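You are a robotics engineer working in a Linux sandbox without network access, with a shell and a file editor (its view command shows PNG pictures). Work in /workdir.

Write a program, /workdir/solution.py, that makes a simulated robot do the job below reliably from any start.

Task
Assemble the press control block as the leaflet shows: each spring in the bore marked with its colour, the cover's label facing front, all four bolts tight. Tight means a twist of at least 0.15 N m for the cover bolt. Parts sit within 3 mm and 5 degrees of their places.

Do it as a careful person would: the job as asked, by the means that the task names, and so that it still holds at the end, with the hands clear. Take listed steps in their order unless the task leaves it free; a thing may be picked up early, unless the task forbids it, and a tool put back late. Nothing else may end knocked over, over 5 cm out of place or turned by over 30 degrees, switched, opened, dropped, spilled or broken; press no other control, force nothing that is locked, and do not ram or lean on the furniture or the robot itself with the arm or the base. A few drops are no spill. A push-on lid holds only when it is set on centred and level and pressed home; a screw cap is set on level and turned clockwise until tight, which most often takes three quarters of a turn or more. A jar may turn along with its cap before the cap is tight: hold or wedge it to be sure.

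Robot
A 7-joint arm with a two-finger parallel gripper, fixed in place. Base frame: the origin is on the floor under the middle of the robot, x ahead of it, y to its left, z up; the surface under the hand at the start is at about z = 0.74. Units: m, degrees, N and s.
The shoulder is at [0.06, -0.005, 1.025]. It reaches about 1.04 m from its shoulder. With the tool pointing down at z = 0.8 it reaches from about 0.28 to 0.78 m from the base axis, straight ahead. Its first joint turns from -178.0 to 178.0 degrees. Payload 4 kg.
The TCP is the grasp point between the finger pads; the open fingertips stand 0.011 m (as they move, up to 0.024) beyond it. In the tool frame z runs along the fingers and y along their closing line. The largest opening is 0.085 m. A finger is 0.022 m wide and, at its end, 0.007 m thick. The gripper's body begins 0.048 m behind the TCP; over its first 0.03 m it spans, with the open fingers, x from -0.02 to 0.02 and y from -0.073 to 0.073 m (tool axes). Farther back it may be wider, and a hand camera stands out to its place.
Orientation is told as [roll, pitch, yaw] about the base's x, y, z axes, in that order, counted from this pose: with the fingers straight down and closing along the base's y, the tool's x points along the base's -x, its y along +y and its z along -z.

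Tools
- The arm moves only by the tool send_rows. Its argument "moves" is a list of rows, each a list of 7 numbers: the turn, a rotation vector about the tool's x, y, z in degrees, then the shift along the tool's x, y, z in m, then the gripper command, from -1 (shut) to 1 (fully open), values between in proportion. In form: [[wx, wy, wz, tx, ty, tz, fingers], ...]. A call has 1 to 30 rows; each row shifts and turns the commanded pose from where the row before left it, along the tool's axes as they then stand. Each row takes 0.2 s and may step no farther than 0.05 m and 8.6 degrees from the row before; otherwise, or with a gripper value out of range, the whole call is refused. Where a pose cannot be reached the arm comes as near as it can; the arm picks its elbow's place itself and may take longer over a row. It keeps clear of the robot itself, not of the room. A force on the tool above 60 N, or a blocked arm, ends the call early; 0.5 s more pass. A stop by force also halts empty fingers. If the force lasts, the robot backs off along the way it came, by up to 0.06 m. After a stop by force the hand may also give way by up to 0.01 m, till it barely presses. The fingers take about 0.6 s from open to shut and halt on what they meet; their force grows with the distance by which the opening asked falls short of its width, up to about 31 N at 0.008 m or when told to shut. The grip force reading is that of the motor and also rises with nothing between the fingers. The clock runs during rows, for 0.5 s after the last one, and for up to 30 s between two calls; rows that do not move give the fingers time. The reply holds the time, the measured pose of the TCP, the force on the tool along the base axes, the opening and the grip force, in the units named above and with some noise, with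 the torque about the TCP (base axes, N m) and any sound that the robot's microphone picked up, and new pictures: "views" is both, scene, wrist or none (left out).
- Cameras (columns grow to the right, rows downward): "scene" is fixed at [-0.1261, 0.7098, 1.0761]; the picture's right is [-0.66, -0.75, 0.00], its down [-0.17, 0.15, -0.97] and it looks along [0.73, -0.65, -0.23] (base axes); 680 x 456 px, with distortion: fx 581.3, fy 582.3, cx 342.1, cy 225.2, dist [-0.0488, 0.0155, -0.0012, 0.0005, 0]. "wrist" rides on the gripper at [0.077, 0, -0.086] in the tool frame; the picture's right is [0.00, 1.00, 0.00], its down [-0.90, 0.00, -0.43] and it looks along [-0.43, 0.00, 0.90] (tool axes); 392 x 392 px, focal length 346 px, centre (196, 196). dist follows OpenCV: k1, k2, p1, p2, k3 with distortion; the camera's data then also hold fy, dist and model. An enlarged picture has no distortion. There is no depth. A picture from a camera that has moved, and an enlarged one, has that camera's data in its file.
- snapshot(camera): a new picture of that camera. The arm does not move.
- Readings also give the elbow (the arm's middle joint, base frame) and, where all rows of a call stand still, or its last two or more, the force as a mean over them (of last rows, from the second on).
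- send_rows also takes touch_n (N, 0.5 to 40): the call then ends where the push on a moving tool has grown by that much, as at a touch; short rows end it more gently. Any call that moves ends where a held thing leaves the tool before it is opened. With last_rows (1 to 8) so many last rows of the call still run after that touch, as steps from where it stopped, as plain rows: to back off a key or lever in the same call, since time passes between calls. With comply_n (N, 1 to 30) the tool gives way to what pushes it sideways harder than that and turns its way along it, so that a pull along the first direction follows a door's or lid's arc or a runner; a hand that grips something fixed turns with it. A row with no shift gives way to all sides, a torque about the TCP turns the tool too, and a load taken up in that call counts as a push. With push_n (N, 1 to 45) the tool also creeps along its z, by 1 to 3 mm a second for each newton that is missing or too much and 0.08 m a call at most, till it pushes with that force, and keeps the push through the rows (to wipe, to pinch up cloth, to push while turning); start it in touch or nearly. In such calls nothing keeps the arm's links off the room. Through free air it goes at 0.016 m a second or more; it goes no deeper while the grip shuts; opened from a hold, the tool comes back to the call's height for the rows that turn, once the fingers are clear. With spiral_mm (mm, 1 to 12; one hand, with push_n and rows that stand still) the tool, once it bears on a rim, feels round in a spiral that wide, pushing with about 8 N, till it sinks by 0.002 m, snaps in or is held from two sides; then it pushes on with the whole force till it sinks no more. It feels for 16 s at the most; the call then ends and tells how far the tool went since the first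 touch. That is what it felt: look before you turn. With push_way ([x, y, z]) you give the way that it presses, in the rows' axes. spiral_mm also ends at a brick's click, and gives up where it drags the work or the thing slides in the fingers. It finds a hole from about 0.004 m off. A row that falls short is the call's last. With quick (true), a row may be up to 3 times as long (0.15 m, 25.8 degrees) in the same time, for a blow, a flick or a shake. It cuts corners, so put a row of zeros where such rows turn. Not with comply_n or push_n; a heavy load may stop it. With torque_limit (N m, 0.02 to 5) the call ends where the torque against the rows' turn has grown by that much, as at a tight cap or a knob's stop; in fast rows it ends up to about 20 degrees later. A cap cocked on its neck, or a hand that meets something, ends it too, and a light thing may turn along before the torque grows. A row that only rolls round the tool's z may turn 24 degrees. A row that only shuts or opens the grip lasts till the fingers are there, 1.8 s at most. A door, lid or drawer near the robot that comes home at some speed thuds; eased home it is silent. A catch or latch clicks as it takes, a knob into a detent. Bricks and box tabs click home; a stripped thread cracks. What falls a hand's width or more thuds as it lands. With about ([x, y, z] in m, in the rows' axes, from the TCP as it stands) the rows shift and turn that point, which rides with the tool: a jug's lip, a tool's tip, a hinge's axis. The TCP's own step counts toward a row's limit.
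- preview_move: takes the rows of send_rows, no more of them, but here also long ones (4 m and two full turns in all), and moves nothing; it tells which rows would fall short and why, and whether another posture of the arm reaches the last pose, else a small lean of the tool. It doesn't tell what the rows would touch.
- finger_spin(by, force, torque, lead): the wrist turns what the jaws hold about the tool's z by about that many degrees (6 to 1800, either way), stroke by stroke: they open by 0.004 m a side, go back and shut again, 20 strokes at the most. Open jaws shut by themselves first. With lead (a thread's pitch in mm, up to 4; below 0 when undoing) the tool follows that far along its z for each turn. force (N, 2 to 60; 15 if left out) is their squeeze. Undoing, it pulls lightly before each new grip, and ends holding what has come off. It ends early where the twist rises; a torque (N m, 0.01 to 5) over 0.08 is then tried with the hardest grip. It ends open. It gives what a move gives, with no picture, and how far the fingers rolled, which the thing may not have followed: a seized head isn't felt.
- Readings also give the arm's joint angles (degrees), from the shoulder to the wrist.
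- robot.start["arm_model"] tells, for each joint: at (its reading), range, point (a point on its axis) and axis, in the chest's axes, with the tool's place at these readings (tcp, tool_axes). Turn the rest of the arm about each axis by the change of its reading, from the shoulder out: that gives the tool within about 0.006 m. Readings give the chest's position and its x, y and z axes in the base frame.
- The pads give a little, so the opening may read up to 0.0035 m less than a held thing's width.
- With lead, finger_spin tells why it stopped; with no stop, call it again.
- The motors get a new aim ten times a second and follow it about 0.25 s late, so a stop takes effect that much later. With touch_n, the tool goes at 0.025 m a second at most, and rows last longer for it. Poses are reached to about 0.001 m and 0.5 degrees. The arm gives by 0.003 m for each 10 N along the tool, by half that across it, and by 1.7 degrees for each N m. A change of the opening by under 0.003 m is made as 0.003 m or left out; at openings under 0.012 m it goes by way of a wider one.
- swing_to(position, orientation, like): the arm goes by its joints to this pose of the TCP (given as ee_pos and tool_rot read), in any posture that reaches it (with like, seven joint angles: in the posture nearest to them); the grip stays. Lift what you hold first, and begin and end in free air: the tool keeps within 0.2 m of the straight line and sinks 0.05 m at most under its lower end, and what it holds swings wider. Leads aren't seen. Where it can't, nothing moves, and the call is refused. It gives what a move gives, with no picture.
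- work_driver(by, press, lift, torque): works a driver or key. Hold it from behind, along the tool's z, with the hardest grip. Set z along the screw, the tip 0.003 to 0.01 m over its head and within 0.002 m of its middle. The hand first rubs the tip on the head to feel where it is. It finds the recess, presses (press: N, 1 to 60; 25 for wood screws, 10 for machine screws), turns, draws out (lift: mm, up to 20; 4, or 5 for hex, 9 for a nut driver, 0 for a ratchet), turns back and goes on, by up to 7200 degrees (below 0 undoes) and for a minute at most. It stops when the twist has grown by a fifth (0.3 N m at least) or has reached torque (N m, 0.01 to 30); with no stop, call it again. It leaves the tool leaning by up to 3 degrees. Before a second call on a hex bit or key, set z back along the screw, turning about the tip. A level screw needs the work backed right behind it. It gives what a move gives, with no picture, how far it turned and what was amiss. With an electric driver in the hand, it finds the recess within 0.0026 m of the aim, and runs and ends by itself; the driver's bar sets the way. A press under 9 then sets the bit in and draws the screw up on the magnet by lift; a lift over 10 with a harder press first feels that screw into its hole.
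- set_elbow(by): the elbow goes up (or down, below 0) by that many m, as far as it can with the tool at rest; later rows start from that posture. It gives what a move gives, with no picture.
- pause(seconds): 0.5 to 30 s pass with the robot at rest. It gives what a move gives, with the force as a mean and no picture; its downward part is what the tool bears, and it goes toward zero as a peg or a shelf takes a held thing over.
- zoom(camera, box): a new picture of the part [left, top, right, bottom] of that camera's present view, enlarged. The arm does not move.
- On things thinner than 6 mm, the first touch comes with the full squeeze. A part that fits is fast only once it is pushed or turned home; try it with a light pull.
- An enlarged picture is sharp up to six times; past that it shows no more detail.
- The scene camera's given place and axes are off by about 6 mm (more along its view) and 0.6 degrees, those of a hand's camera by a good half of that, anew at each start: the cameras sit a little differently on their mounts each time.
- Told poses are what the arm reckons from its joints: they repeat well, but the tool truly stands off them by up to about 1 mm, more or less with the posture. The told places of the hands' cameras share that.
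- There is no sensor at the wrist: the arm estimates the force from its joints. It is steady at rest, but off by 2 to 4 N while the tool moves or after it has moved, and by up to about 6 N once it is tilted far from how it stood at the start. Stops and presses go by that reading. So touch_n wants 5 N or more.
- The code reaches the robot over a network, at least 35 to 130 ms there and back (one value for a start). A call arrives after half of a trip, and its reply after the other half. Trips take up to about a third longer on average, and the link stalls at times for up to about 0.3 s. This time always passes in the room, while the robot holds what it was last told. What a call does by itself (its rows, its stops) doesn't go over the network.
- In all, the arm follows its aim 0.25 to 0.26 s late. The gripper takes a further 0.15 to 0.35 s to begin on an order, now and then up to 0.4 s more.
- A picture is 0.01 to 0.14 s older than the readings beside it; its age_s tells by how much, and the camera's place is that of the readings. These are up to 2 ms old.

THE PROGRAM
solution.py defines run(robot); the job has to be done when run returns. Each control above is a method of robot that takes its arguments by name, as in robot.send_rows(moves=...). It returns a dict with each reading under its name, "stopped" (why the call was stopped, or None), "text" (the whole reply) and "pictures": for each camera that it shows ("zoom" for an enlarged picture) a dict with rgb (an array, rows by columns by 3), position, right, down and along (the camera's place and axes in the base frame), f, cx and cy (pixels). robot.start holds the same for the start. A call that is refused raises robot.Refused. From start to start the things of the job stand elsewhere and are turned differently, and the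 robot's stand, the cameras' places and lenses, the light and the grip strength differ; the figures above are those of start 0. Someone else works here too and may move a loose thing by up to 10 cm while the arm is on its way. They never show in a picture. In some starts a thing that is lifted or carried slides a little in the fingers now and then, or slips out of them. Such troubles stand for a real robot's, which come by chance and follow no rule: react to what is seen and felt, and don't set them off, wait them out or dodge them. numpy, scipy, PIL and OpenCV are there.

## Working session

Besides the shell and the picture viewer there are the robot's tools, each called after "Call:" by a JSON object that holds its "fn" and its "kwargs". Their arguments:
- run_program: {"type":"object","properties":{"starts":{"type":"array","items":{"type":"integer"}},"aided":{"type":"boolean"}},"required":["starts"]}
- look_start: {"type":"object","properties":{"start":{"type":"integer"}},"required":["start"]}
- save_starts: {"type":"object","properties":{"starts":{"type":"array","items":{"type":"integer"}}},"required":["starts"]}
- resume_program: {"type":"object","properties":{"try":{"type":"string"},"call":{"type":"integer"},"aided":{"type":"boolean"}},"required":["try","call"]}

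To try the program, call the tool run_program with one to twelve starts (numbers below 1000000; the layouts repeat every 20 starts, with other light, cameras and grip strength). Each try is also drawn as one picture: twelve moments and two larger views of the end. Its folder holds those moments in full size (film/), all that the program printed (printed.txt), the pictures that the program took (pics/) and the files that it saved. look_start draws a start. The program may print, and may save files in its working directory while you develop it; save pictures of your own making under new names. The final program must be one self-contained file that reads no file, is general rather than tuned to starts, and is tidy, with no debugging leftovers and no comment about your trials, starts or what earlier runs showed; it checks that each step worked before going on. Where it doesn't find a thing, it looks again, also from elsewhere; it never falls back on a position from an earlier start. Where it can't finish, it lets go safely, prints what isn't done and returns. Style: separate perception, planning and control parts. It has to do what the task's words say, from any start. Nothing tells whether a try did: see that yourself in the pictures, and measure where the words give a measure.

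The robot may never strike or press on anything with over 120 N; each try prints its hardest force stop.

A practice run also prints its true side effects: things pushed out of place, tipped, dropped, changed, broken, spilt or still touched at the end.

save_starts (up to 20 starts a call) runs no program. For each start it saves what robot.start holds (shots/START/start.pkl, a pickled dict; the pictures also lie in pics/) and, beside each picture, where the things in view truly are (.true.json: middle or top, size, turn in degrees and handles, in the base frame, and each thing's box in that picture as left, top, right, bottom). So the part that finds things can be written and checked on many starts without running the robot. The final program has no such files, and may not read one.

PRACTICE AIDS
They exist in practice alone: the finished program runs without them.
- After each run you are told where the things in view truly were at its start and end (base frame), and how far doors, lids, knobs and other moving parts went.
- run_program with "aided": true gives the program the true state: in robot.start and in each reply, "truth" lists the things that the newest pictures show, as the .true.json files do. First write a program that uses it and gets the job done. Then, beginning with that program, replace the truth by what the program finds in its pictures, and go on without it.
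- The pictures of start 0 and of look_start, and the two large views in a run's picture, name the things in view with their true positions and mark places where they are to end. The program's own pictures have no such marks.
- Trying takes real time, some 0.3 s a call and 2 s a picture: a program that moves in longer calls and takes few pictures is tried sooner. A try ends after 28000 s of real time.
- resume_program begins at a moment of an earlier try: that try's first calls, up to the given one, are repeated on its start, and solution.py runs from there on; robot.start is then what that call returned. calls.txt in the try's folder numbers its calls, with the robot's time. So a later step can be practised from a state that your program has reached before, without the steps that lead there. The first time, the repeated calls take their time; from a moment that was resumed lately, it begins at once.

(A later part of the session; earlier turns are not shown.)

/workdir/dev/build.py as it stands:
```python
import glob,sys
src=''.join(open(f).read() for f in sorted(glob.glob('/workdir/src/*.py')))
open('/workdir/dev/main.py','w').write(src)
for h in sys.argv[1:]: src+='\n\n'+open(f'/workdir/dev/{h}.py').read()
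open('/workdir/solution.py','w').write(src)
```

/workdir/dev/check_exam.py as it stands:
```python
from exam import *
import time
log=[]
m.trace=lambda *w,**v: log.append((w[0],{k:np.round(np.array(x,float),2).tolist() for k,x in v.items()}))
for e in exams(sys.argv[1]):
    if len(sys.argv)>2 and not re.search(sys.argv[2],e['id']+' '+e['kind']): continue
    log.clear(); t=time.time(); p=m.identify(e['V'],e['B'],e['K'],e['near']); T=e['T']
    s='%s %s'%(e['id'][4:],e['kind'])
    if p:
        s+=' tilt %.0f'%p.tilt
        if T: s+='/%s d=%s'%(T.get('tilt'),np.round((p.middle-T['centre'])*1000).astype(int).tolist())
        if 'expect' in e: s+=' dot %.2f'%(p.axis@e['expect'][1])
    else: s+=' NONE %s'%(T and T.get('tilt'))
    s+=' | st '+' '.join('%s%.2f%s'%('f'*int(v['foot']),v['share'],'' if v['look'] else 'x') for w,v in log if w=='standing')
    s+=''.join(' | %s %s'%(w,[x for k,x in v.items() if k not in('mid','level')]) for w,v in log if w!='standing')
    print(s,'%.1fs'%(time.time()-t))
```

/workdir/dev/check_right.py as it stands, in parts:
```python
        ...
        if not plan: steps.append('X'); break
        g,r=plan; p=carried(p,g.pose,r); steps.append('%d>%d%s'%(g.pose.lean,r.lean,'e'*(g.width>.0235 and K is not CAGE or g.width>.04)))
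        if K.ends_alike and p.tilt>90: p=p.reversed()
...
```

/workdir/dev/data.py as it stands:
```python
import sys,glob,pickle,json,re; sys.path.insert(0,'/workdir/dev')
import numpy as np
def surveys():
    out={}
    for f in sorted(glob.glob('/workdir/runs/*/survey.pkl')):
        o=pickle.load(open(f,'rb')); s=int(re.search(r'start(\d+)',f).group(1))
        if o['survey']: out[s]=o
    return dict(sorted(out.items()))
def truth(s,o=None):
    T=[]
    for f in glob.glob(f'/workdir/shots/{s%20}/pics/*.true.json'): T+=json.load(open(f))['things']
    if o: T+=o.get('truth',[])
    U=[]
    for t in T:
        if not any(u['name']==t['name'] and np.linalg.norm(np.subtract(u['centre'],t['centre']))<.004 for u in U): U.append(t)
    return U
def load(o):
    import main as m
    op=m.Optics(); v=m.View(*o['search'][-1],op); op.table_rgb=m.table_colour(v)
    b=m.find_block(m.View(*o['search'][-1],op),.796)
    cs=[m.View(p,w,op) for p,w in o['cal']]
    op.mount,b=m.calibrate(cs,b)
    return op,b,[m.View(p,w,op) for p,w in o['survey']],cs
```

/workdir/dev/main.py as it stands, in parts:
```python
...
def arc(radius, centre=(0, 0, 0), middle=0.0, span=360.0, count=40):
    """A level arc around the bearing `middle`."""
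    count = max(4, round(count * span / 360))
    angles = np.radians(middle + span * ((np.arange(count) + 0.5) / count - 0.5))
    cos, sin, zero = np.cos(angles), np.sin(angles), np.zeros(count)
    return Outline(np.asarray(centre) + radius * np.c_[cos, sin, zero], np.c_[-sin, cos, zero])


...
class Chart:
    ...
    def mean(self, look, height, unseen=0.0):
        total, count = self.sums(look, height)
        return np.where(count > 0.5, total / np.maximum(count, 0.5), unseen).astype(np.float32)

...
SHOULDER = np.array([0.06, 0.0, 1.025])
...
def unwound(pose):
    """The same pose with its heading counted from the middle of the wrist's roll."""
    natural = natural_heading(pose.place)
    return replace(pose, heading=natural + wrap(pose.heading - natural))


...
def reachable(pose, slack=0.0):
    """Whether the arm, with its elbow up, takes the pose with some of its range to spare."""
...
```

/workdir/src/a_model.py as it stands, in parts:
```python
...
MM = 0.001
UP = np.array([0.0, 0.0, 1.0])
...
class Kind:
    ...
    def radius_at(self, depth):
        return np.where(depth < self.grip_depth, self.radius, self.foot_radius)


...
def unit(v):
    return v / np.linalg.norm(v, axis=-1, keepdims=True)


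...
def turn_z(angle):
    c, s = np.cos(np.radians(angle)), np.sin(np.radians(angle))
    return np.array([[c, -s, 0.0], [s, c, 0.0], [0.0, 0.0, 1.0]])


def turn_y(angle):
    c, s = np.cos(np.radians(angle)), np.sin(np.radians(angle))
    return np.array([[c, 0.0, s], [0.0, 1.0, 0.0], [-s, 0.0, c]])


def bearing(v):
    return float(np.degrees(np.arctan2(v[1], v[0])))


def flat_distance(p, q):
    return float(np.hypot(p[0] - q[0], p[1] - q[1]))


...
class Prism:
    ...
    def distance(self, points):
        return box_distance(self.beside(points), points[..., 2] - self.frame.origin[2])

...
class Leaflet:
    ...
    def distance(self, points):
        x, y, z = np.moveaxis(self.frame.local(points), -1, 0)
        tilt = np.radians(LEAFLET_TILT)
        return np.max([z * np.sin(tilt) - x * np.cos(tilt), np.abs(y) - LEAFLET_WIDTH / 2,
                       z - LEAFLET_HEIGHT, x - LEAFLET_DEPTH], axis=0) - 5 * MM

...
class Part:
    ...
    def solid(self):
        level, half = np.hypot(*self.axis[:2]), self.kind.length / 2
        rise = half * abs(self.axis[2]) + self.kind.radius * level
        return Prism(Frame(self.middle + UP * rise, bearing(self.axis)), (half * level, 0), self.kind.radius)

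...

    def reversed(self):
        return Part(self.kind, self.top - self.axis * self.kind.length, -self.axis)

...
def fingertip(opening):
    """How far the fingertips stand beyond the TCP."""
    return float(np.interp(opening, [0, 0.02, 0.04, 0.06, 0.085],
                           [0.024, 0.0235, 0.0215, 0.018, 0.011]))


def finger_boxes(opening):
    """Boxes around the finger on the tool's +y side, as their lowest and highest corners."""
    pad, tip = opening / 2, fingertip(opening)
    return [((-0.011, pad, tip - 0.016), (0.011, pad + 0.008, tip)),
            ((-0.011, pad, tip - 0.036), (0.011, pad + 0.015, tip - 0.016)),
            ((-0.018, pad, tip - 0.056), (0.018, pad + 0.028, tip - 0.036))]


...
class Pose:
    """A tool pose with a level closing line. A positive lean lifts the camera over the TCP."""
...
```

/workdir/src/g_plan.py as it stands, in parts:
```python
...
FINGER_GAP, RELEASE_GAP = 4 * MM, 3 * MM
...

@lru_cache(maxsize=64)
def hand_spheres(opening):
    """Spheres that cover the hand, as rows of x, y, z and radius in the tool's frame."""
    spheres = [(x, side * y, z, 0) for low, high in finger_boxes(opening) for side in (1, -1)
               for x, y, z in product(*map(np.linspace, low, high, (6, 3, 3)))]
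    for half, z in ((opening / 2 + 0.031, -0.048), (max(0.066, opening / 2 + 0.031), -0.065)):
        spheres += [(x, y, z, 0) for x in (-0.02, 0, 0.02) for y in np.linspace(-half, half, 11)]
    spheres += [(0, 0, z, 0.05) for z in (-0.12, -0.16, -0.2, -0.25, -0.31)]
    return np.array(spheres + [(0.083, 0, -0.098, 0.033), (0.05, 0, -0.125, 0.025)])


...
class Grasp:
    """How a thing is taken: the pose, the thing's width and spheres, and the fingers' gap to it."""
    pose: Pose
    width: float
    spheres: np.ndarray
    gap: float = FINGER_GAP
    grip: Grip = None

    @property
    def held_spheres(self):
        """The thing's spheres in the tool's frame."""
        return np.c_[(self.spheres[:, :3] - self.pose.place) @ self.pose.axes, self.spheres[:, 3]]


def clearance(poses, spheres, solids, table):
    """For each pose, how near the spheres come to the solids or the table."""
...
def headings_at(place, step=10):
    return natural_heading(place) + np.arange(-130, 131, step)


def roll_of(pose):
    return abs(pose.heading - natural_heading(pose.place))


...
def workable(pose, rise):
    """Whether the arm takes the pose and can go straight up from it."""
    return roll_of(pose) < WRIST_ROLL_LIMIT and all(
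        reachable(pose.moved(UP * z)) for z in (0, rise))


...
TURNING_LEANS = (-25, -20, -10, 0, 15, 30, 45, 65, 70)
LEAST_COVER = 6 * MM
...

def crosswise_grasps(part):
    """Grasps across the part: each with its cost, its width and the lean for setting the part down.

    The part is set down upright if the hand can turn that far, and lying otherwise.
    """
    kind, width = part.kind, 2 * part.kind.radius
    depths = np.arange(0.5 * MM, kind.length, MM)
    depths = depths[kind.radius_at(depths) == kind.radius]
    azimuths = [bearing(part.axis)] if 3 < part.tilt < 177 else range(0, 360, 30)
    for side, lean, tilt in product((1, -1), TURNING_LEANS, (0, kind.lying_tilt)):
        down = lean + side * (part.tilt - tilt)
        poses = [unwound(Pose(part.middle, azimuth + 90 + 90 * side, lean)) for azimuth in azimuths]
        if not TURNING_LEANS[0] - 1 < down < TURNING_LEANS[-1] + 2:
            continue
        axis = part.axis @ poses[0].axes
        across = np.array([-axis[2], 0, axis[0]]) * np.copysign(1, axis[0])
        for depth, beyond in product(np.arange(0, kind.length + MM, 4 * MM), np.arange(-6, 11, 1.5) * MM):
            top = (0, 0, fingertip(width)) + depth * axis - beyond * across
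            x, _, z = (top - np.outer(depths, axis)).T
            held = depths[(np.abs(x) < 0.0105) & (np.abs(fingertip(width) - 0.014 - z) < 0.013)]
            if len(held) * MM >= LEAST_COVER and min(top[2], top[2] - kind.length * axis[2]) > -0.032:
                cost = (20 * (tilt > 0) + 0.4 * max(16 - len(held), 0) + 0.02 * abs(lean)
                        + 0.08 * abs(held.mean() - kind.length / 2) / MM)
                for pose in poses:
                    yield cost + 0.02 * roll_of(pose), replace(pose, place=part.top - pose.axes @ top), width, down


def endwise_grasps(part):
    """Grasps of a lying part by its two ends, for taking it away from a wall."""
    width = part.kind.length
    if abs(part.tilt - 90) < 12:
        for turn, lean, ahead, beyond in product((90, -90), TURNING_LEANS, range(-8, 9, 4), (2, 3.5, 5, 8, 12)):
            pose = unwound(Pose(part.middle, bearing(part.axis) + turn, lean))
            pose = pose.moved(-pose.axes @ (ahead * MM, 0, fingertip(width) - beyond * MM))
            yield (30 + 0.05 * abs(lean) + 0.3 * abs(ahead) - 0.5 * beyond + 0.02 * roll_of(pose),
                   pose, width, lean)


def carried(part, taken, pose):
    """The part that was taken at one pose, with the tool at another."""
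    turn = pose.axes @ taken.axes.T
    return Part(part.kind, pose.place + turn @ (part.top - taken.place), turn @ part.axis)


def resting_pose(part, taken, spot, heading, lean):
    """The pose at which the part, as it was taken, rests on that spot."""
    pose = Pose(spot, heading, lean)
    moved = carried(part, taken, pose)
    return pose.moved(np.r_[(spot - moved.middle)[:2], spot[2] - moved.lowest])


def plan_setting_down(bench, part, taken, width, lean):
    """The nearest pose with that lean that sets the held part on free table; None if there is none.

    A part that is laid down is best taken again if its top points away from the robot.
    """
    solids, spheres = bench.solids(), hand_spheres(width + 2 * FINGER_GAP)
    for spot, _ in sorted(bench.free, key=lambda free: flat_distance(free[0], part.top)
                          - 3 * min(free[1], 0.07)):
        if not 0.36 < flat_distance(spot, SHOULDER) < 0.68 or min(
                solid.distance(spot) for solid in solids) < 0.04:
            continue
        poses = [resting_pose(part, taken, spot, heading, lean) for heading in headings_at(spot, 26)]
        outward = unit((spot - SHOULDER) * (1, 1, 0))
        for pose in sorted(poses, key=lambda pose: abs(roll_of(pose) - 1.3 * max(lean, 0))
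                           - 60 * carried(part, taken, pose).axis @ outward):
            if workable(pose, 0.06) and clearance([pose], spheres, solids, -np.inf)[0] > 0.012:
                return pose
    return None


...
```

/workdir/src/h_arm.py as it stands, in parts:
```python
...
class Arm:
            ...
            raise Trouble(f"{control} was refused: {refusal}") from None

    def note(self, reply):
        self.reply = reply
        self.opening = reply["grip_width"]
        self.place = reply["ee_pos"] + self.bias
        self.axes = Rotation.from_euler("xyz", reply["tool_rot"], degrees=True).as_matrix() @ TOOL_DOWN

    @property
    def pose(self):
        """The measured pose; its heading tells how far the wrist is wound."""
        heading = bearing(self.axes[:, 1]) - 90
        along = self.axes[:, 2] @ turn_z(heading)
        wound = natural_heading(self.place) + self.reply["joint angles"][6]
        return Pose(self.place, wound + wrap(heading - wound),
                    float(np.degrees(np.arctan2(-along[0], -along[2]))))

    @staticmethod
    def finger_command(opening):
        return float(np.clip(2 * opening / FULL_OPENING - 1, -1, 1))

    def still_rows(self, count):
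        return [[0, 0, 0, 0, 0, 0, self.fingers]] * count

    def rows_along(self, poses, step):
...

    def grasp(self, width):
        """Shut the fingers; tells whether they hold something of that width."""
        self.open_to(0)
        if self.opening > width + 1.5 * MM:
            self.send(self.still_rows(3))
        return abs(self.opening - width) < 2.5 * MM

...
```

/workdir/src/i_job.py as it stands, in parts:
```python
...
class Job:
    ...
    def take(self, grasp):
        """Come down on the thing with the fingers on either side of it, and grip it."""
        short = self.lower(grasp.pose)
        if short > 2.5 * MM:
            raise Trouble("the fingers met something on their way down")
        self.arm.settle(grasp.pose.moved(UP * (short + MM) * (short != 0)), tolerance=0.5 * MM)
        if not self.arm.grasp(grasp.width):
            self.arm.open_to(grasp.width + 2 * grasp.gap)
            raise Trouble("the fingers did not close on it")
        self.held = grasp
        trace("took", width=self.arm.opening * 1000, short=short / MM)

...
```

```bash
cd /workdir && python3 - <<'EOF'
p='src/a_model.py'; s=open(p).read()
s=s.replace('''    return [((-0.011, pad, tip - 0.016), (0.011, pad + 0.008, tip)),
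            ((-0.011, pad, tip - 0.036), (0.011, pad + 0.015, tip - 0.016)),
            ((-0.018, pad, tip - 0.056), (0.018, pad + 0.028, tip - 0.036))]
''','''    return [((-0.011, pad, tip - 0.038), (0.011, pad + 0.0075, tip)),
            ((-0.008, pad + 0.0075, tip - 0.038), (0.008, pad + 0.0135, tip - 0.007)),
            ((-0.016, pad, tip - 0.056), (0.016, pad + 0.03, tip - 0.038))]
''')
s=s.replace('''    def reversed(self):
''','''    @property
    def skin(self):
        """Points all over its flank."""
        kind, depths = self.kind, np.linspace(0, self.kind.length, 28)[:, None, None]
        around = arc(1, count=16).points @ (turn_z(bearing(self.axis)) @ turn_y(self.tilt)).T
        return (self.top - depths * self.axis + kind.radius_at(depths) * around).reshape(-1, 3)

    def reversed(self):
''')
open(p,'w').write(s)

p='src/g_plan.py'; s=open(p).read()
s=s.replace("product(*map(np.linspace, low, high, (6, 3, 3)))]","product(*map(np.linspace, low, high, (5, 2, 6)))]")
s=s.replace('''    grip: Grip = None

''','''    grip: Grip = None
    play: float = 0.0   # how much farther the fingers may close as they turn the thing

''')
a=s.index('def crosswise_grasps('); b=s.index('def carried(')
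s=s[:a]+'''def crosswise_grasps(part):
    """Grasps across the part: each with its cost and the lean for setting the part down.

    The part is set down upright if the hand can turn that far, and lying otherwise.
    """
    kind, width, spheres = part.kind, 2 * part.kind.radius, part.spheres
    depths = np.arange(0.5 * MM, kind.length, MM)
    depths = depths[kind.radius_at(depths) == kind.radius]
    azimuths = [bearing(part.axis)] if 3 < part.tilt < 177 else range(0, 360, 30)
    for side, lean, tilt in product((1, -1), TURNING_LEANS, (0, kind.lying_tilt)):
        down = lean + side * (part.tilt - tilt)
        poses = [unwound(Pose(part.middle, azimuth + 90 + 90 * side, lean)) for azimuth in azimuths]
        if not TURNING_LEANS[0] - 1 < down < TURNING_LEANS[-1] + 2:
            continue
        axis = part.axis @ poses[0].axes
        across = np.array([-axis[2], 0, axis[0]]) * np.copysign(1, axis[0])
        for depth, beyond in product(np.arange(0, kind.length + MM, 4 * MM), np.arange(-6, 11, 1.5) * MM):
            top = (0, 0, fingertip(width)) + depth * axis - beyond * across
            x, _, z = (top - np.outer(depths, axis)).T
            held = depths[(np.abs(x) < 0.0105) & (np.abs(fingertip(width) - 0.014 - z) < 0.013)]
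            if len(held) * MM >= LEAST_COVER and min(top[2], top[2] - kind.length * axis[2]) > -0.032:
                cost = (20 * (tilt > 0) + 0.4 * max(16 - len(held), 0) + 0.02 * abs(lean)
                        + 0.08 * abs(held.mean() - kind.length / 2) / MM)
                for pose in poses:
                    grasp = Grasp(replace(pose, place=part.top - pose.axes @ top), width, spheres)
                    yield cost + 0.02 * roll_of(pose), grasp, down


def oblique_grasps(part):
    """Grasps from any side, which only serve to carry a lying part into the open."""
    skin, spheres = part.skin - part.middle, part.spheres
    for heading, lean in product(headings_at(part.middle, 13), (0, 15, -15, 30, 45)):
        axes = Pose(UP, heading, lean).axes
        x, y, z = (skin @ axes).T
        endwise = abs(part.axis @ axes[:, 1])
        for ahead in np.arange(-24, 25, 3) * MM:
            between, held = (np.abs(x - ahead) < half for half in (0.014, 0.008))
            if held.mean() < 0.15:
                continue
            width = np.ptp(y[between])
            play = (width - 2 * part.kind.foot_radius) * (endwise < 0.97)
            for beyond in (1.5 * MM, 3 * MM, 5 * MM, 8 * MM):
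                place = (ahead, y[between].min() + width / 2, z[held].mean() + beyond - fingertip(width - play))
                cost = (36 + 0.05 * abs(lean) + (0.25 * abs(ahead) - 0.5 * beyond) / MM
                        + 16 * endwise * np.sqrt(1 - min(endwise, 1) ** 2))
                yield cost, Grasp(Pose(part.middle + axes @ place, heading, lean), width, spheres, play=play), lean


'''+s[b:]
a=s.index('def plan_setting_down(')
s=s[:a]+'''def plan_setting_down(bench, part, grasp, lean):
    """The nearest pose with that lean that sets the held part on free table; None if there is none.

    A part that is laid down is best taken again if its top points away from the robot.
    """
    solids, spheres = bench.solids(), hand_spheres(round(grasp.width + 2 * FINGER_GAP, 3))
    spots = [(spot, min(room, *(solid.distance(spot) for solid in solids), 0.08))
             for spot, room in bench.free if 0.42 < flat_distance(spot, SHOULDER) < 0.55]
    for spot, room in sorted(spots, key=lambda free: flat_distance(free[0], part.top) - 6 * free[1])[:30]:
        poses = [resting_pose(part, grasp.pose, spot, heading, lean) for heading in headings_at(spot, 26)]
        outward = unit((spot - SHOULDER) * (1, 1, 0))
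        for pose in sorted(poses, key=lambda pose: abs(roll_of(pose) - 1.3 * max(lean, 0))
                           - 300 * carried(part, grasp.pose, pose).axis @ outward):
            if room > 0.04 and workable(pose, 0.06) and clearance([pose], spheres, solids, -np.inf)[0] > 0.012:
                return pose
    return None


def plan_righting(bench, part):
    """The grasp and the pose of release that stand the part on free table, or bring that nearer."""
    bench = replace(bench, parts=[other for other in bench.parts if other is not part])
    table = bench.block.table
    solids = [solid for solid in bench.solids() if solid.distance(part.top) < 0.3]
    ends = [part, part.reversed()] if part.kind.ends_alike else [part]
    options = [(*option, end) for end in ends for option in crosswise_grasps(end)]
    if 30 < part.tilt < 150:
        options += [(*option, part) for option in oblique_grasps(part)]
    hopeless = set()
    for _, grasp, lean, end in sorted(options, key=lambda option: option[0]):
        pose, shut = grasp.pose, hand_spheres(round(grasp.width - grasp.play, 3))
        down = resting_pose(end, pose, np.r_[0, 0, table], 0, lean)
        if (round(lean) in hopeless or clearance([pose, down], shut, [], table).min() < 0.7 * MM
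                or not workable(pose, 0.05) or clearance([pose], shut, solids, -np.inf)[0] < 0.5 * MM):
            continue
        for gap in (FINGER_GAP, 2 * MM):
            if clearance([pose], hand_spheres(round(grasp.width + 2 * gap, 3)), solids, -np.inf)[0] > MM:
                if down := plan_setting_down(bench, end, grasp, lean):
                    return replace(grasp, gap=gap), down
                hopeless.add(round(lean))
                break
    return None


'''
s=s.replace("@lru_cache(maxsize=64)","@lru_cache(maxsize=256)")
open(p,'w').write(s)
p='src/h_arm.py'; s=open(p).read()
s=s.replace('''    def grasp(self, width):
        """Shut the fingers; tells whether they hold something of that width."""''','''    def grasp(self, width, play):
        """Shut the fingers; tells whether they hold something of that width, or up to `play` less."""''')
s=s.replace("return abs(self.opening - width) < 2.5 * MM","return -play - 2.5 * MM < self.opening - width < 2.5 * MM")
open(p,'w').write(s)
p='src/i_job.py'; s=open(p).read()
s=s.replace("self.arm.grasp(grasp.width)","self.arm.grasp(grasp.width, grasp.play)")
open(p,'w').write(s)
EOF
python3 dev/build.py h_debug h_lay; cd dev; sed -i "s/'e'\*(g.width>.0235 and K is not CAGE or g.width>.04)/'o'*(abs(g.width-2*K.radius)>1e-6)/" check_right.py; (python3 check_right.py 0 100 > r0.txt &  python3 check_right.py 1 100 > r1.txt; wait); cat r0.txt r1.txt
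```

```text
19 dowel r=0.74 z=0 az=-141 ['15>15', '0>0', '0>0', '0>0', '0>0', 'LOOP'] [(44, 24), (60, 58), (83, 58)]Traceback (most recent call last):
  File "/workdir/dev/check_right.py", line 19, in <module>
    g,r=plan; p=carried(p,g.pose,r); steps.append('%d>%d%s'%(g.pose.lean,r.lean,'o'*(abs(g.width-2*K.radius)>1e-6)))
                                                                                ~~~^^~~~~~~~~~~~~~~~~~~~~~~~~~~~~~
TypeError: can't multiply sequence by non-int of type 'numpy.bool'
Traceback (most recent call last):
  File "/workdir/dev/check_right.py", line 19, in <module>
    g,r=plan; p=carried(p,g.pose,r); steps.append('%d>%d%s'%(g.pose.lean,r.lean,'o'*(abs(g.width-2*K.radius)>1e-6)))
                                                                                ~~~^^~~~~~~~~~~~~~~~~~~~~~~~~~~~~~
TypeError: can't multiply sequence by non-int of type 'numpy.bool'
```

```bash
cd /workdir/dev; sed -i "s/'o'\*(abs(g.width-2\*K.radius)>1e-6)/'o'*int(abs(g.width-2*K.radius)>1e-6)/; s/steps.append('%d>%d%s'%(g.pose.lean,r.lean,/steps.append('%d>%d(r%.2f,az%d)%s'%(g.pose.lean,r.lean,flat_distance(p.middle,SHOULDER),wrap(bearing(p.axis)-bearing(p.middle-SHOULDER)),/" check_right.py; (python3 check_right.py 0 60 > r0.txt &  python3 check_right.py 1 60 > r1.txt; wait); cat r0.txt r1.txt | cut -c1-200
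```

```text
15 bolt r=0.56 z=0 az=-74 ['0>0(r0.48,az-9)o', '0>0(r0.48,az25)', '-20>66(r0.48,az-146)'] [(0, 24), (46, 58), (86, 58)]
19 bolt r=0.76 z=0 az=-66 ['15>15(r0.55,az-13)o', '0>0(r0.55,az-26)', '0>0(r0.55,az-26)', '0>0(r0.55,az-26)', '0>0(r0.55,az-26)', 'LOOP'] [(13, 24), (24, 58), (25, 58)]
17 bolt r=0.65 z=0 az=110 ['0>0(r0.49,az6)o', '0>0(r0.50,az0)', '-20>66(r0.52,az158)'] [(8, 24), (27, 58), (47, 30)]
6 bolt r=0.59 z=0 az=-63 ['0>0(r0.47,az-10)o', '0>0(r0.49,az0)', '0>0(r0.50,az0)', '-20>66(r0.52,az157)'] [(12, 24), (27, 58), (34, 32)]
Counter({2: 28, 1: 28, 3: 2, 'LOOP': 1, 4: 1}) 1.5040578842163086
19 dowel r=0.74 z=0 az=-141 ['15>15(r0.55,az-179)', '0>0(r0.55,az-26)', '0>0(r0.55,az-26)', '0>0(r0.55,az-26)', '0>0(r0.55,az-26)', 'LOOP'] [(44, 24), (60, 58), (83, 58)]
19 bolt r=0.71 z=24 az=-38 ['15>15(r0.55,az0)', '0>0(r0.55,az-26)', '0>0(r0.55,az-26)', '0>0(r0.55,az-26)', '0>0(r0.55,az-26)', 'LOOP'] [(0, 24), (9, 58), (31, 58)]
11 bolt r=0.66 z=0 az=27 ['0>0(r0.45,az0)', '0>0(r0.47,az0)', '-20>66(r0.48,az61)'] [(5, 24), (27, 58), (50, 58)]
14 bolt r=0.64 z=0 az=-169 ['0>0(r0.44,az50)', '0>0(r0.44,az-26)', '0>0(r0.44,az-26)', '0>0(r0.44,az-26)', '0>0(r0.44,az-26)', 'LOOP'] [(4, 24), (12, 58), (41, 58)]
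12 cage r=0.86 z=0 az=150 ['X'] [(46, 54), (51, 0), (168, 18)]
11 dowel r=0.67 z=0 az=-2 ['0>0(r0.45,az0)', '0>0(r0.45,az0)', '0>0(r0.45,az0)', '0>0(r0.45,az0)', '0>0(r0.45,az0)', 'LOOP'] [(44, 30), (60, 24), (98, 58)]
6 bolt r=0.73 z=0 az=176 ['15>15(r0.52,az45)o', '0>0(r0.52,az0)', '-20>66(r0.54,az116)'] [(12, 24), (31, 58), (67, 58)]
Counter({2: 29, 1: 24, 'LOOP': 4, 3: 2, 'X': 1}) 2.056569814682007
```

```bash
cd /workdir && python3 - <<'EOF'
p='src/g_plan.py'; s=open(p).read()
a=s.index('def plan_setting_down('); b=s.index('def plan_righting(')
s=s[:a]+'''def plan_setting_down(bench, part, grasp, lean):
    """The nearest pose with that lean that sets the held part on free table; None if there is none.

    A part that is laid down must leave room for the grasp that stands it up.
    """
    solids, spheres = bench.solids(), hand_spheres(round(grasp.width + 2 * FINGER_GAP, 3))
    spots = [(spot, min(room, *(solid.distance(spot) for solid in solids), 0.08))
             for spot, room in bench.free if 0.4 < flat_distance(spot, SHOULDER) < 0.56]
    for spot, room in sorted(spots, key=lambda free: flat_distance(free[0], part.top) - 6 * free[1])[:60]:
        poses = [resting_pose(part, grasp.pose, spot, heading, lean) for heading in headings_at(spot, 26)]
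        for pose in sorted(poses, key=lambda pose: abs(roll_of(pose) - 1.3 * max(lean, 0))):
            moved, needed = carried(part, grasp.pose, pose), [pose]
            if moved.tilt > 10:
                needed.append(unwound(Pose(moved.top + UP * 0.012, bearing(moved.axis) + 180, -25)))
            if (room > 0.04 and all(workable(each, 0.06) and roll_of(each) < 125 for each in needed)
                    and clearance(needed, spheres, solids, -np.inf).min() > 0.015):
                return pose
    return None


'''+s[b:]
open(p,'w').write(s)
EOF
python3 dev/build.py h_debug h_lay; cd dev;  (python3 check_right.py 0 150 > r0.txt &  python3 check_right.py 1 150 > r1.txt; wait); cat r0.txt r1.txt | cut -c1-200; python3 check_plan.py | cut -c1-120
```

```text
16 bolt r=0.65 z=0 az=99 ['X'] [(1, 30), (5, 24), (21, 58)]
Counter({2: 93, 1: 56, 'X': 1}) 3.1187896728515625
12 cage r=0.86 z=0 az=150 ['X'] [(46, 54), (51, 0), (168, 18)]
3 dowel r=0.47 z=0 az=72 ['X'] [(2, 56), (75, 32), (148, 18)]
Counter({2: 91, 1: 57, 'X': 2}) 3.095283269882202
0 5s 13 sv12 cal8 0 0 10 0 0 10d14 0 0 0 10 0 0 C0/90/7/v21 0 0 0 0
1 6s 15 sv12 cal8 0 0 0 0 0 31d14 0 0 0 10 0 0 C0/90/7/v20 0 0 0 0
2 5s 14 sv12 cal8 0 0 10 0 0 10d14 0 0 0 0 10 18 C0/-90/7/v17 0 0 10 10
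3 6s 16 sv12 cal8 0 0 18 0 10d14 18d14 0 0 0 10 0 0 C0/90/7/v19 0 0 0 0
4 6s 16 sv12 cal8 0 10 31d14 0 0 0 0 10 0 10 0 10 C0/-90/7/v18 0 0 0 10
5 7s 15 sv12 cal8 0 0 10 0 18d14 31d14 0 0 0 10 0 0a-7 C0/90/7/v18 0 0 0 0
6 5s 17 sv12 cal8 0 0 0 0 0 18d14 0 0 0 10 0 10 C0/-90/7/v19 0 0 0 0
7 5s 16 sv12 cal8 0 0 0 0 0 0 0 0 0 10a7!4 0 0 C0/90/3/v17 0 0 0 0
8 5s 13 sv12 cal8 0 0 18 0 0 25d14 0 0 0 10 0 0 C0/-90/3/v21 0 0 0 0
9 5s 16 sv12 cal8 0 0 10 0 0 31d14 0 0 0 10 0 25 C0/-90/7/v17 0 10 10 10
10 5s 16 sv12 cal8 0 0 10 0 0 10d14 0 0 0 10 0 0 C0/90/7/v18 0 0 0 0
11 5s 16 sv12 cal8 0 0 0 0 0 25d14 0 0 0 10 0 0 C0/-90/7/v17 0 0 0 0
12 5s 16 sv12 cal8 0 18 25 0 0 0 0 0 0 18 0 0a-4 C0/90/7/v27 0 0 0 0
13 5s 17 sv12 cal8 0 0 18 0 0 0 0 0 0 10 0 0 C0/-90/7/v19 0 0 10 10
14 4s 16 sv12 cal8 0 0 10 0 10d14 37d14 0 0 0 10 0 0 C0/90/3/v18 0 0 0 0
15 4s 16 sv12 cal8 0 0 18 0 0 0 0 0 0 10 0 10 C0/-90/7/v18 0 0 0 0
16 5s 15 sv12 cal8 0 0 0 0 0 31d14 0 10 10 10 0 0 C0/90/7/v27 0 0 0 0
17 5s 16 sv12 cal8 0 0 0 0 0 18d14 0 0 0 10 0 10 C0/90/7/v17 0 0 0 0
18 5s 15 sv12 cal8 0 10 25 0 0 10d14 0 0 0 10 0 0 C0/90/7/v20 0 0 0 10
19 5s 15 sv12 cal8 0 0 0 0 0 18d14 0 0 0 0 10 0a7!4 C0/90/7/v23 0 10 10 10
```

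```bash
cd /workdir && python3 dev/build.py h_debug
```

```text
(no output)
```

Call:
{"fn": "run_program", "kwargs": {"starts": [4,5,9,14], "aided": true}}

```text
start 4: the program ran to its end; ended at 1270 s after 506 calls; force stops 0; side effects: none; picture: runs/024_start4/film.png
truly, at the start (base frame, m): valve cage middle [0.577, 0.399, 0.767], turned 100.0 degrees; hollow poppet middle [0.718, 0.224, 0.767], turned 0.0 degrees; green poppet spring middle [0.655, 0.285, 0.766], turned -90.0 degrees; valve cage middle [0.763, 0.166, 0.767], turned -109.0 degrees; hollow poppet middle [0.434, 0.207, 0.767], turned 50.0 degrees; red poppet spring middle [0.655, 0.377, 0.766], turned -90.0 degrees; valve cage middle [0.805, 0.391, 0.767], turned -85.0 degrees; hollow poppet middle [0.746, 0.112, 0.767], turned -20.0 degrees; blue poppet spring middle [0.655, 0.331, 0.766], turned -90.0 degrees; dowel pin middle [0.485, -0.132, 0.755], turned 161.0 degrees; dowel pin middle [0.77, -0.204, 0.755], turned -71.0 degrees; blue control cover middle [0.602, -0.117, 0.756], turned -103.0 degrees; cover bolt middle [0.675, -0.21, 0.771], turned -90.0 degrees; cover bolt middle [0.675, -0.252, 0.771], turned -90.0 degrees; cover bolt middle [0.675, -0.294, 0.771], turned -90.0 degrees; cover bolt middle [0.675, -0.336, 0.771], turned -90.0 degrees
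truly, at the end (base frame, m): blue control cover middle [0.63, 0.1, 0.812], turned -90.0 degrees; cover bolt middle [0.612, 0.182, 0.809], turned -3.0 degrees; cover bolt middle [0.612, 0.018, 0.809], turned -103.0 degrees; cover bolt middle [0.648, 0.182, 0.809], turned 45.0 degrees; cover bolt middle [0.648, 0.018, 0.809], turned -168.0 degrees; steel press block middle [0.63, 0.1, 0.768], turned -90.0 degrees; red hex key middle [0.585, -0.31, 0.785], turned -90.0 degrees
The block is assembled.
sim 1270 real 2374 pics 82

start 5: the program ran to its end; ended at 2243 s after 1011 calls; force stops 0; side effects: none; picture: runs/024_start5/film.png
truly, at the start (base frame, m): valve cage middle [0.687, 0.406, 0.767], turned -149.0 degrees; hollow poppet middle [0.544, 0.595, 0.767], turned -139.0 degrees; green poppet spring middle [0.538, 0.254, 0.759], turned -110.0 degrees; valve cage middle [0.512, 0.523, 0.767], turned -61.0 degrees; hollow poppet middle [0.443, 0.126, 0.767], turned 120.0 degrees; red poppet spring middle [0.605, 0.377, 0.766], turned -90.0 degrees; valve cage middle [0.674, 0.284, 0.767], turned -93.0 degrees; hollow poppet middle [0.768, 0.463, 0.767], turned -158.0 degrees; blue poppet spring middle [0.605, 0.331, 0.766], turned -90.0 degrees; dowel pin middle [0.65, 0.002, 0.755], turned -107.0 degrees; dowel pin middle [0.613, -0.05, 0.755], turned -60.0 degrees; brass orifice middle [0.638, -0.377, 0.752], turned 131.0 degrees; blue control cover middle [0.438, -0.046, 0.756], turned -123.0 degrees; cover bolt middle [0.625, -0.21, 0.771], turned -90.0 degrees; cover bolt middle [0.625, -0.252, 0.771], turned -90.0 degrees; cover bolt middle [0.625, -0.294, 0.771], turned -90.0 degrees
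truly, at the end (base frame, m): blue control cover middle [0.58, 0.1, 0.812], turned -90.0 degrees; cover bolt middle [0.598, 0.018, 0.809], turned 18.0 degrees; cover bolt middle [0.562, 0.182, 0.809], turned 48.0 degrees; cover bolt middle [0.562, 0.018, 0.809], turned -122.0 degrees; cover bolt middle [0.598, 0.182, 0.809], turned 30.0 degrees; steel press block middle [0.58, 0.1, 0.768], turned -90.0 degrees; press control leaflet middle [0.853, 0.14, 0.873], turned -78.0 degrees; red hex key middle [0.535, -0.31, 0.785], turned -90.0 degrees
green spring: it slipped out of the fingers
dowel 2: it slipped out of the fingers
cover: the block is not where it was
cover: the block is not where it was
cover: the block is not where it was
bolt 4: it slipped out of the fingers
tightening bolt 3: its head is not down on the cover
The block is assembled.
sim 2243 real 3772 pics 214

start 9: the program ran to its end; ended at 906 s after 681 calls; force stops 0; side effects: none; picture: runs/024_start9/film.png
truly, at the start (base frame, m): valve cage middle [0.511, 0.368, 0.767], turned -15.0 degrees; hollow poppet middle [0.859, 0.316, 0.767], turned 68.0 degrees; green poppet spring middle [0.66, 0.148, 0.759], turned 67.0 degrees; valve cage middle [0.51, 0.0, 0.767], turned -27.0 degrees; hollow poppet middle [0.624, 0.182, 0.767], turned 76.0 degrees; red poppet spring middle [0.655, 0.277, 0.766], turned -90.0 degrees; valve cage middle [0.756, 0.13, 0.767], turned 7.0 degrees; hollow poppet middle [0.391, 0.138, 0.767], turned -83.0 degrees; blue poppet spring middle [0.655, 0.231, 0.766], turned -90.0 degrees; dowel pin middle [0.727, -0.046, 0.755], turned 55.0 degrees; dowel pin middle [0.766, -0.46, 0.755], turned -121.0 degrees; brass orifice middle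 [0.764, 0.016, 0.752], turned -36.0 degrees; blue control cover middle [0.467, -0.134, 0.756], turned -123.0 degrees; cover bolt middle [0.675, -0.31, 0.771], turned -90.0 degrees; cover bolt middle [0.675, -0.352, 0.771], turned -90.0 degrees; cover bolt middle [0.675, -0.394, 0.771], turned -90.0 degrees
truly, at the end (base frame, m): valve cage middle [0.63, 0.056, 0.779], turned 34.0 degrees; hollow poppet middle [0.63, -0.055, 0.787], turned 131.0 degrees; green poppet spring middle [0.63, 0.056, 0.803], turned 132.0 degrees; valve cage middle [0.63, 0.0, 0.779], turned 66.0 degrees; hollow poppet middle [0.63, 0.0, 0.787], turned 159.0 degrees; red poppet spring middle [0.63, 0.0, 0.803], turned -21.0 degrees; valve cage middle [0.63, -0.056, 0.779], turned -90.0 degrees; hollow poppet middle [0.63, 0.056, 0.787], turned -23.0 degrees; blue poppet spring middle [0.629, -0.055, 0.803], turned 169.0 degrees; dowel pin middle [0.646, 0.028, 0.795], turned 153.0 degrees; dowel pin middle [0.614, -0.028, 0.795], turned 13.0 degrees; brass orifice middle [0.646, -0.028, 0.796], turned -134.0 degrees; blue control cover middle [0.469, -0.132, 0.756], turned -124.0 degrees; cover bolt middle [0.675, -0.31, 0.771], turned -90.0 degrees; cover bolt middle [0.675, -0.352, 0.771], turned -90.0 degrees; cover bolt middle [0.675, -0.394, 0.771], turned -90.0 degrees
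cover: the block is not where it was
cover: the block is not where it was
cover: the block is not where it was
cover: the block is not where it was
cover: the block is not where it was
cover: the block is not where it was
cover: the block is not where it was
Not done: cover, bolt 1, bolt 2, bolt 3, bolt 4, tightening bolt 1, tightening bolt 2, tightening bolt 3, tightening bolt 4
sim 906 real 1175 pics 159

start 14: the program ran to its end; ended at 1195 s after 912 calls; force stops 0; side effects: none; picture: runs/024_start14/film.png
truly, at the start (base frame, m): valve cage middle [0.689, 0.15, 0.767], turned -140.0 degrees; hollow poppet middle [0.745, 0.555, 0.767], turned 119.0 degrees; green poppet spring middle [0.605, 0.335, 0.766], turned -90.0 degrees; valve cage middle [0.545, 0.541, 0.767], turned 156.0 degrees; hollow poppet middle [0.67, 0.427, 0.767], turned -101.0 degrees; red poppet spring middle [0.605, 0.427, 0.766], turned -90.0 degrees; valve cage middle [0.68, 0.26, 0.767], turned -45.0 degrees; hollow poppet middle [0.398, 0.411, 0.767], turned -83.0 degrees; blue poppet spring middle [0.605, 0.381, 0.766], turned -90.0 degrees; dowel pin middle [0.679, -0.059, 0.755], turned -163.0 degrees; dowel pin middle [0.492, 0.08, 0.755], turned -35.0 degrees; brass orifice middle [0.44, 0.091, 0.752], turned 110.0 degrees; blue control cover middle [0.558, -0.064, 0.756], turned -98.0 degrees; cover bolt middle [0.625, -0.16, 0.771], turned -90.0 degrees; cover bolt middle [0.625, -0.202, 0.771], turned -90.0 degrees; cover bolt middle [0.625, -0.244, 0.771], turned -90.0 degrees
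truly, at the end (base frame, m): valve cage middle [0.58, 0.15, 0.779], turned -71.0 degrees; hollow poppet middle [0.58, 0.093, 0.787], turned 163.0 degrees; green poppet spring middle [0.58, 0.205, 0.803], turned 172.0 degrees; valve cage middle [0.58, 0.093, 0.779], turned -166.0 degrees; hollow poppet middle [0.58, 0.149, 0.787], turned -51.0 degrees; red poppet spring middle [0.58, 0.15, 0.803], turned -51.0 degrees; valve cage middle [0.58, 0.205, 0.779], turned 20.0 degrees; hollow poppet middle [0.58, 0.205, 0.787], turned -41.0 degrees; blue poppet spring middle [0.58, 0.093, 0.803], turned -45.0 degrees; dowel pin middle [0.564, 0.122, 0.795], turned 46.0 degrees; brass orifice middle [0.596, 0.122, 0.796], turned -131.0 degrees; blue control cover middle [0.558, -0.066, 0.756], turned -99.0 degrees; cover bolt middle [0.625, -0.16, 0.771], turned -90.0 degrees; cover bolt middle [0.625, -0.202, 0.771], turned -90.0 degrees; cover bolt middle [0.625, -0.244, 0.771], turned -90.0 degrees; cover bolt middle [0.625, -0.286, 0.771], turned -90.0 degrees
cage in the red bore: it slipped out of the fingers
green spring: it does not go into its hole
green spring: the fingers did not close on it
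cover: the block is not where it was
cover: the block is not where it was
cover: the block is not where it was
cover: the block is not where it was
cover: the block is not where it was
cover: the block is not where it was
cover: it slipped out of the fingers
Not done: cover, bolt 1, bolt 2, bolt 3, bolt 4, tightening bolt 1, tightening bolt 2, tightening bolt 3, tightening bolt 4
sim 1195 real 1548 pics 221
```

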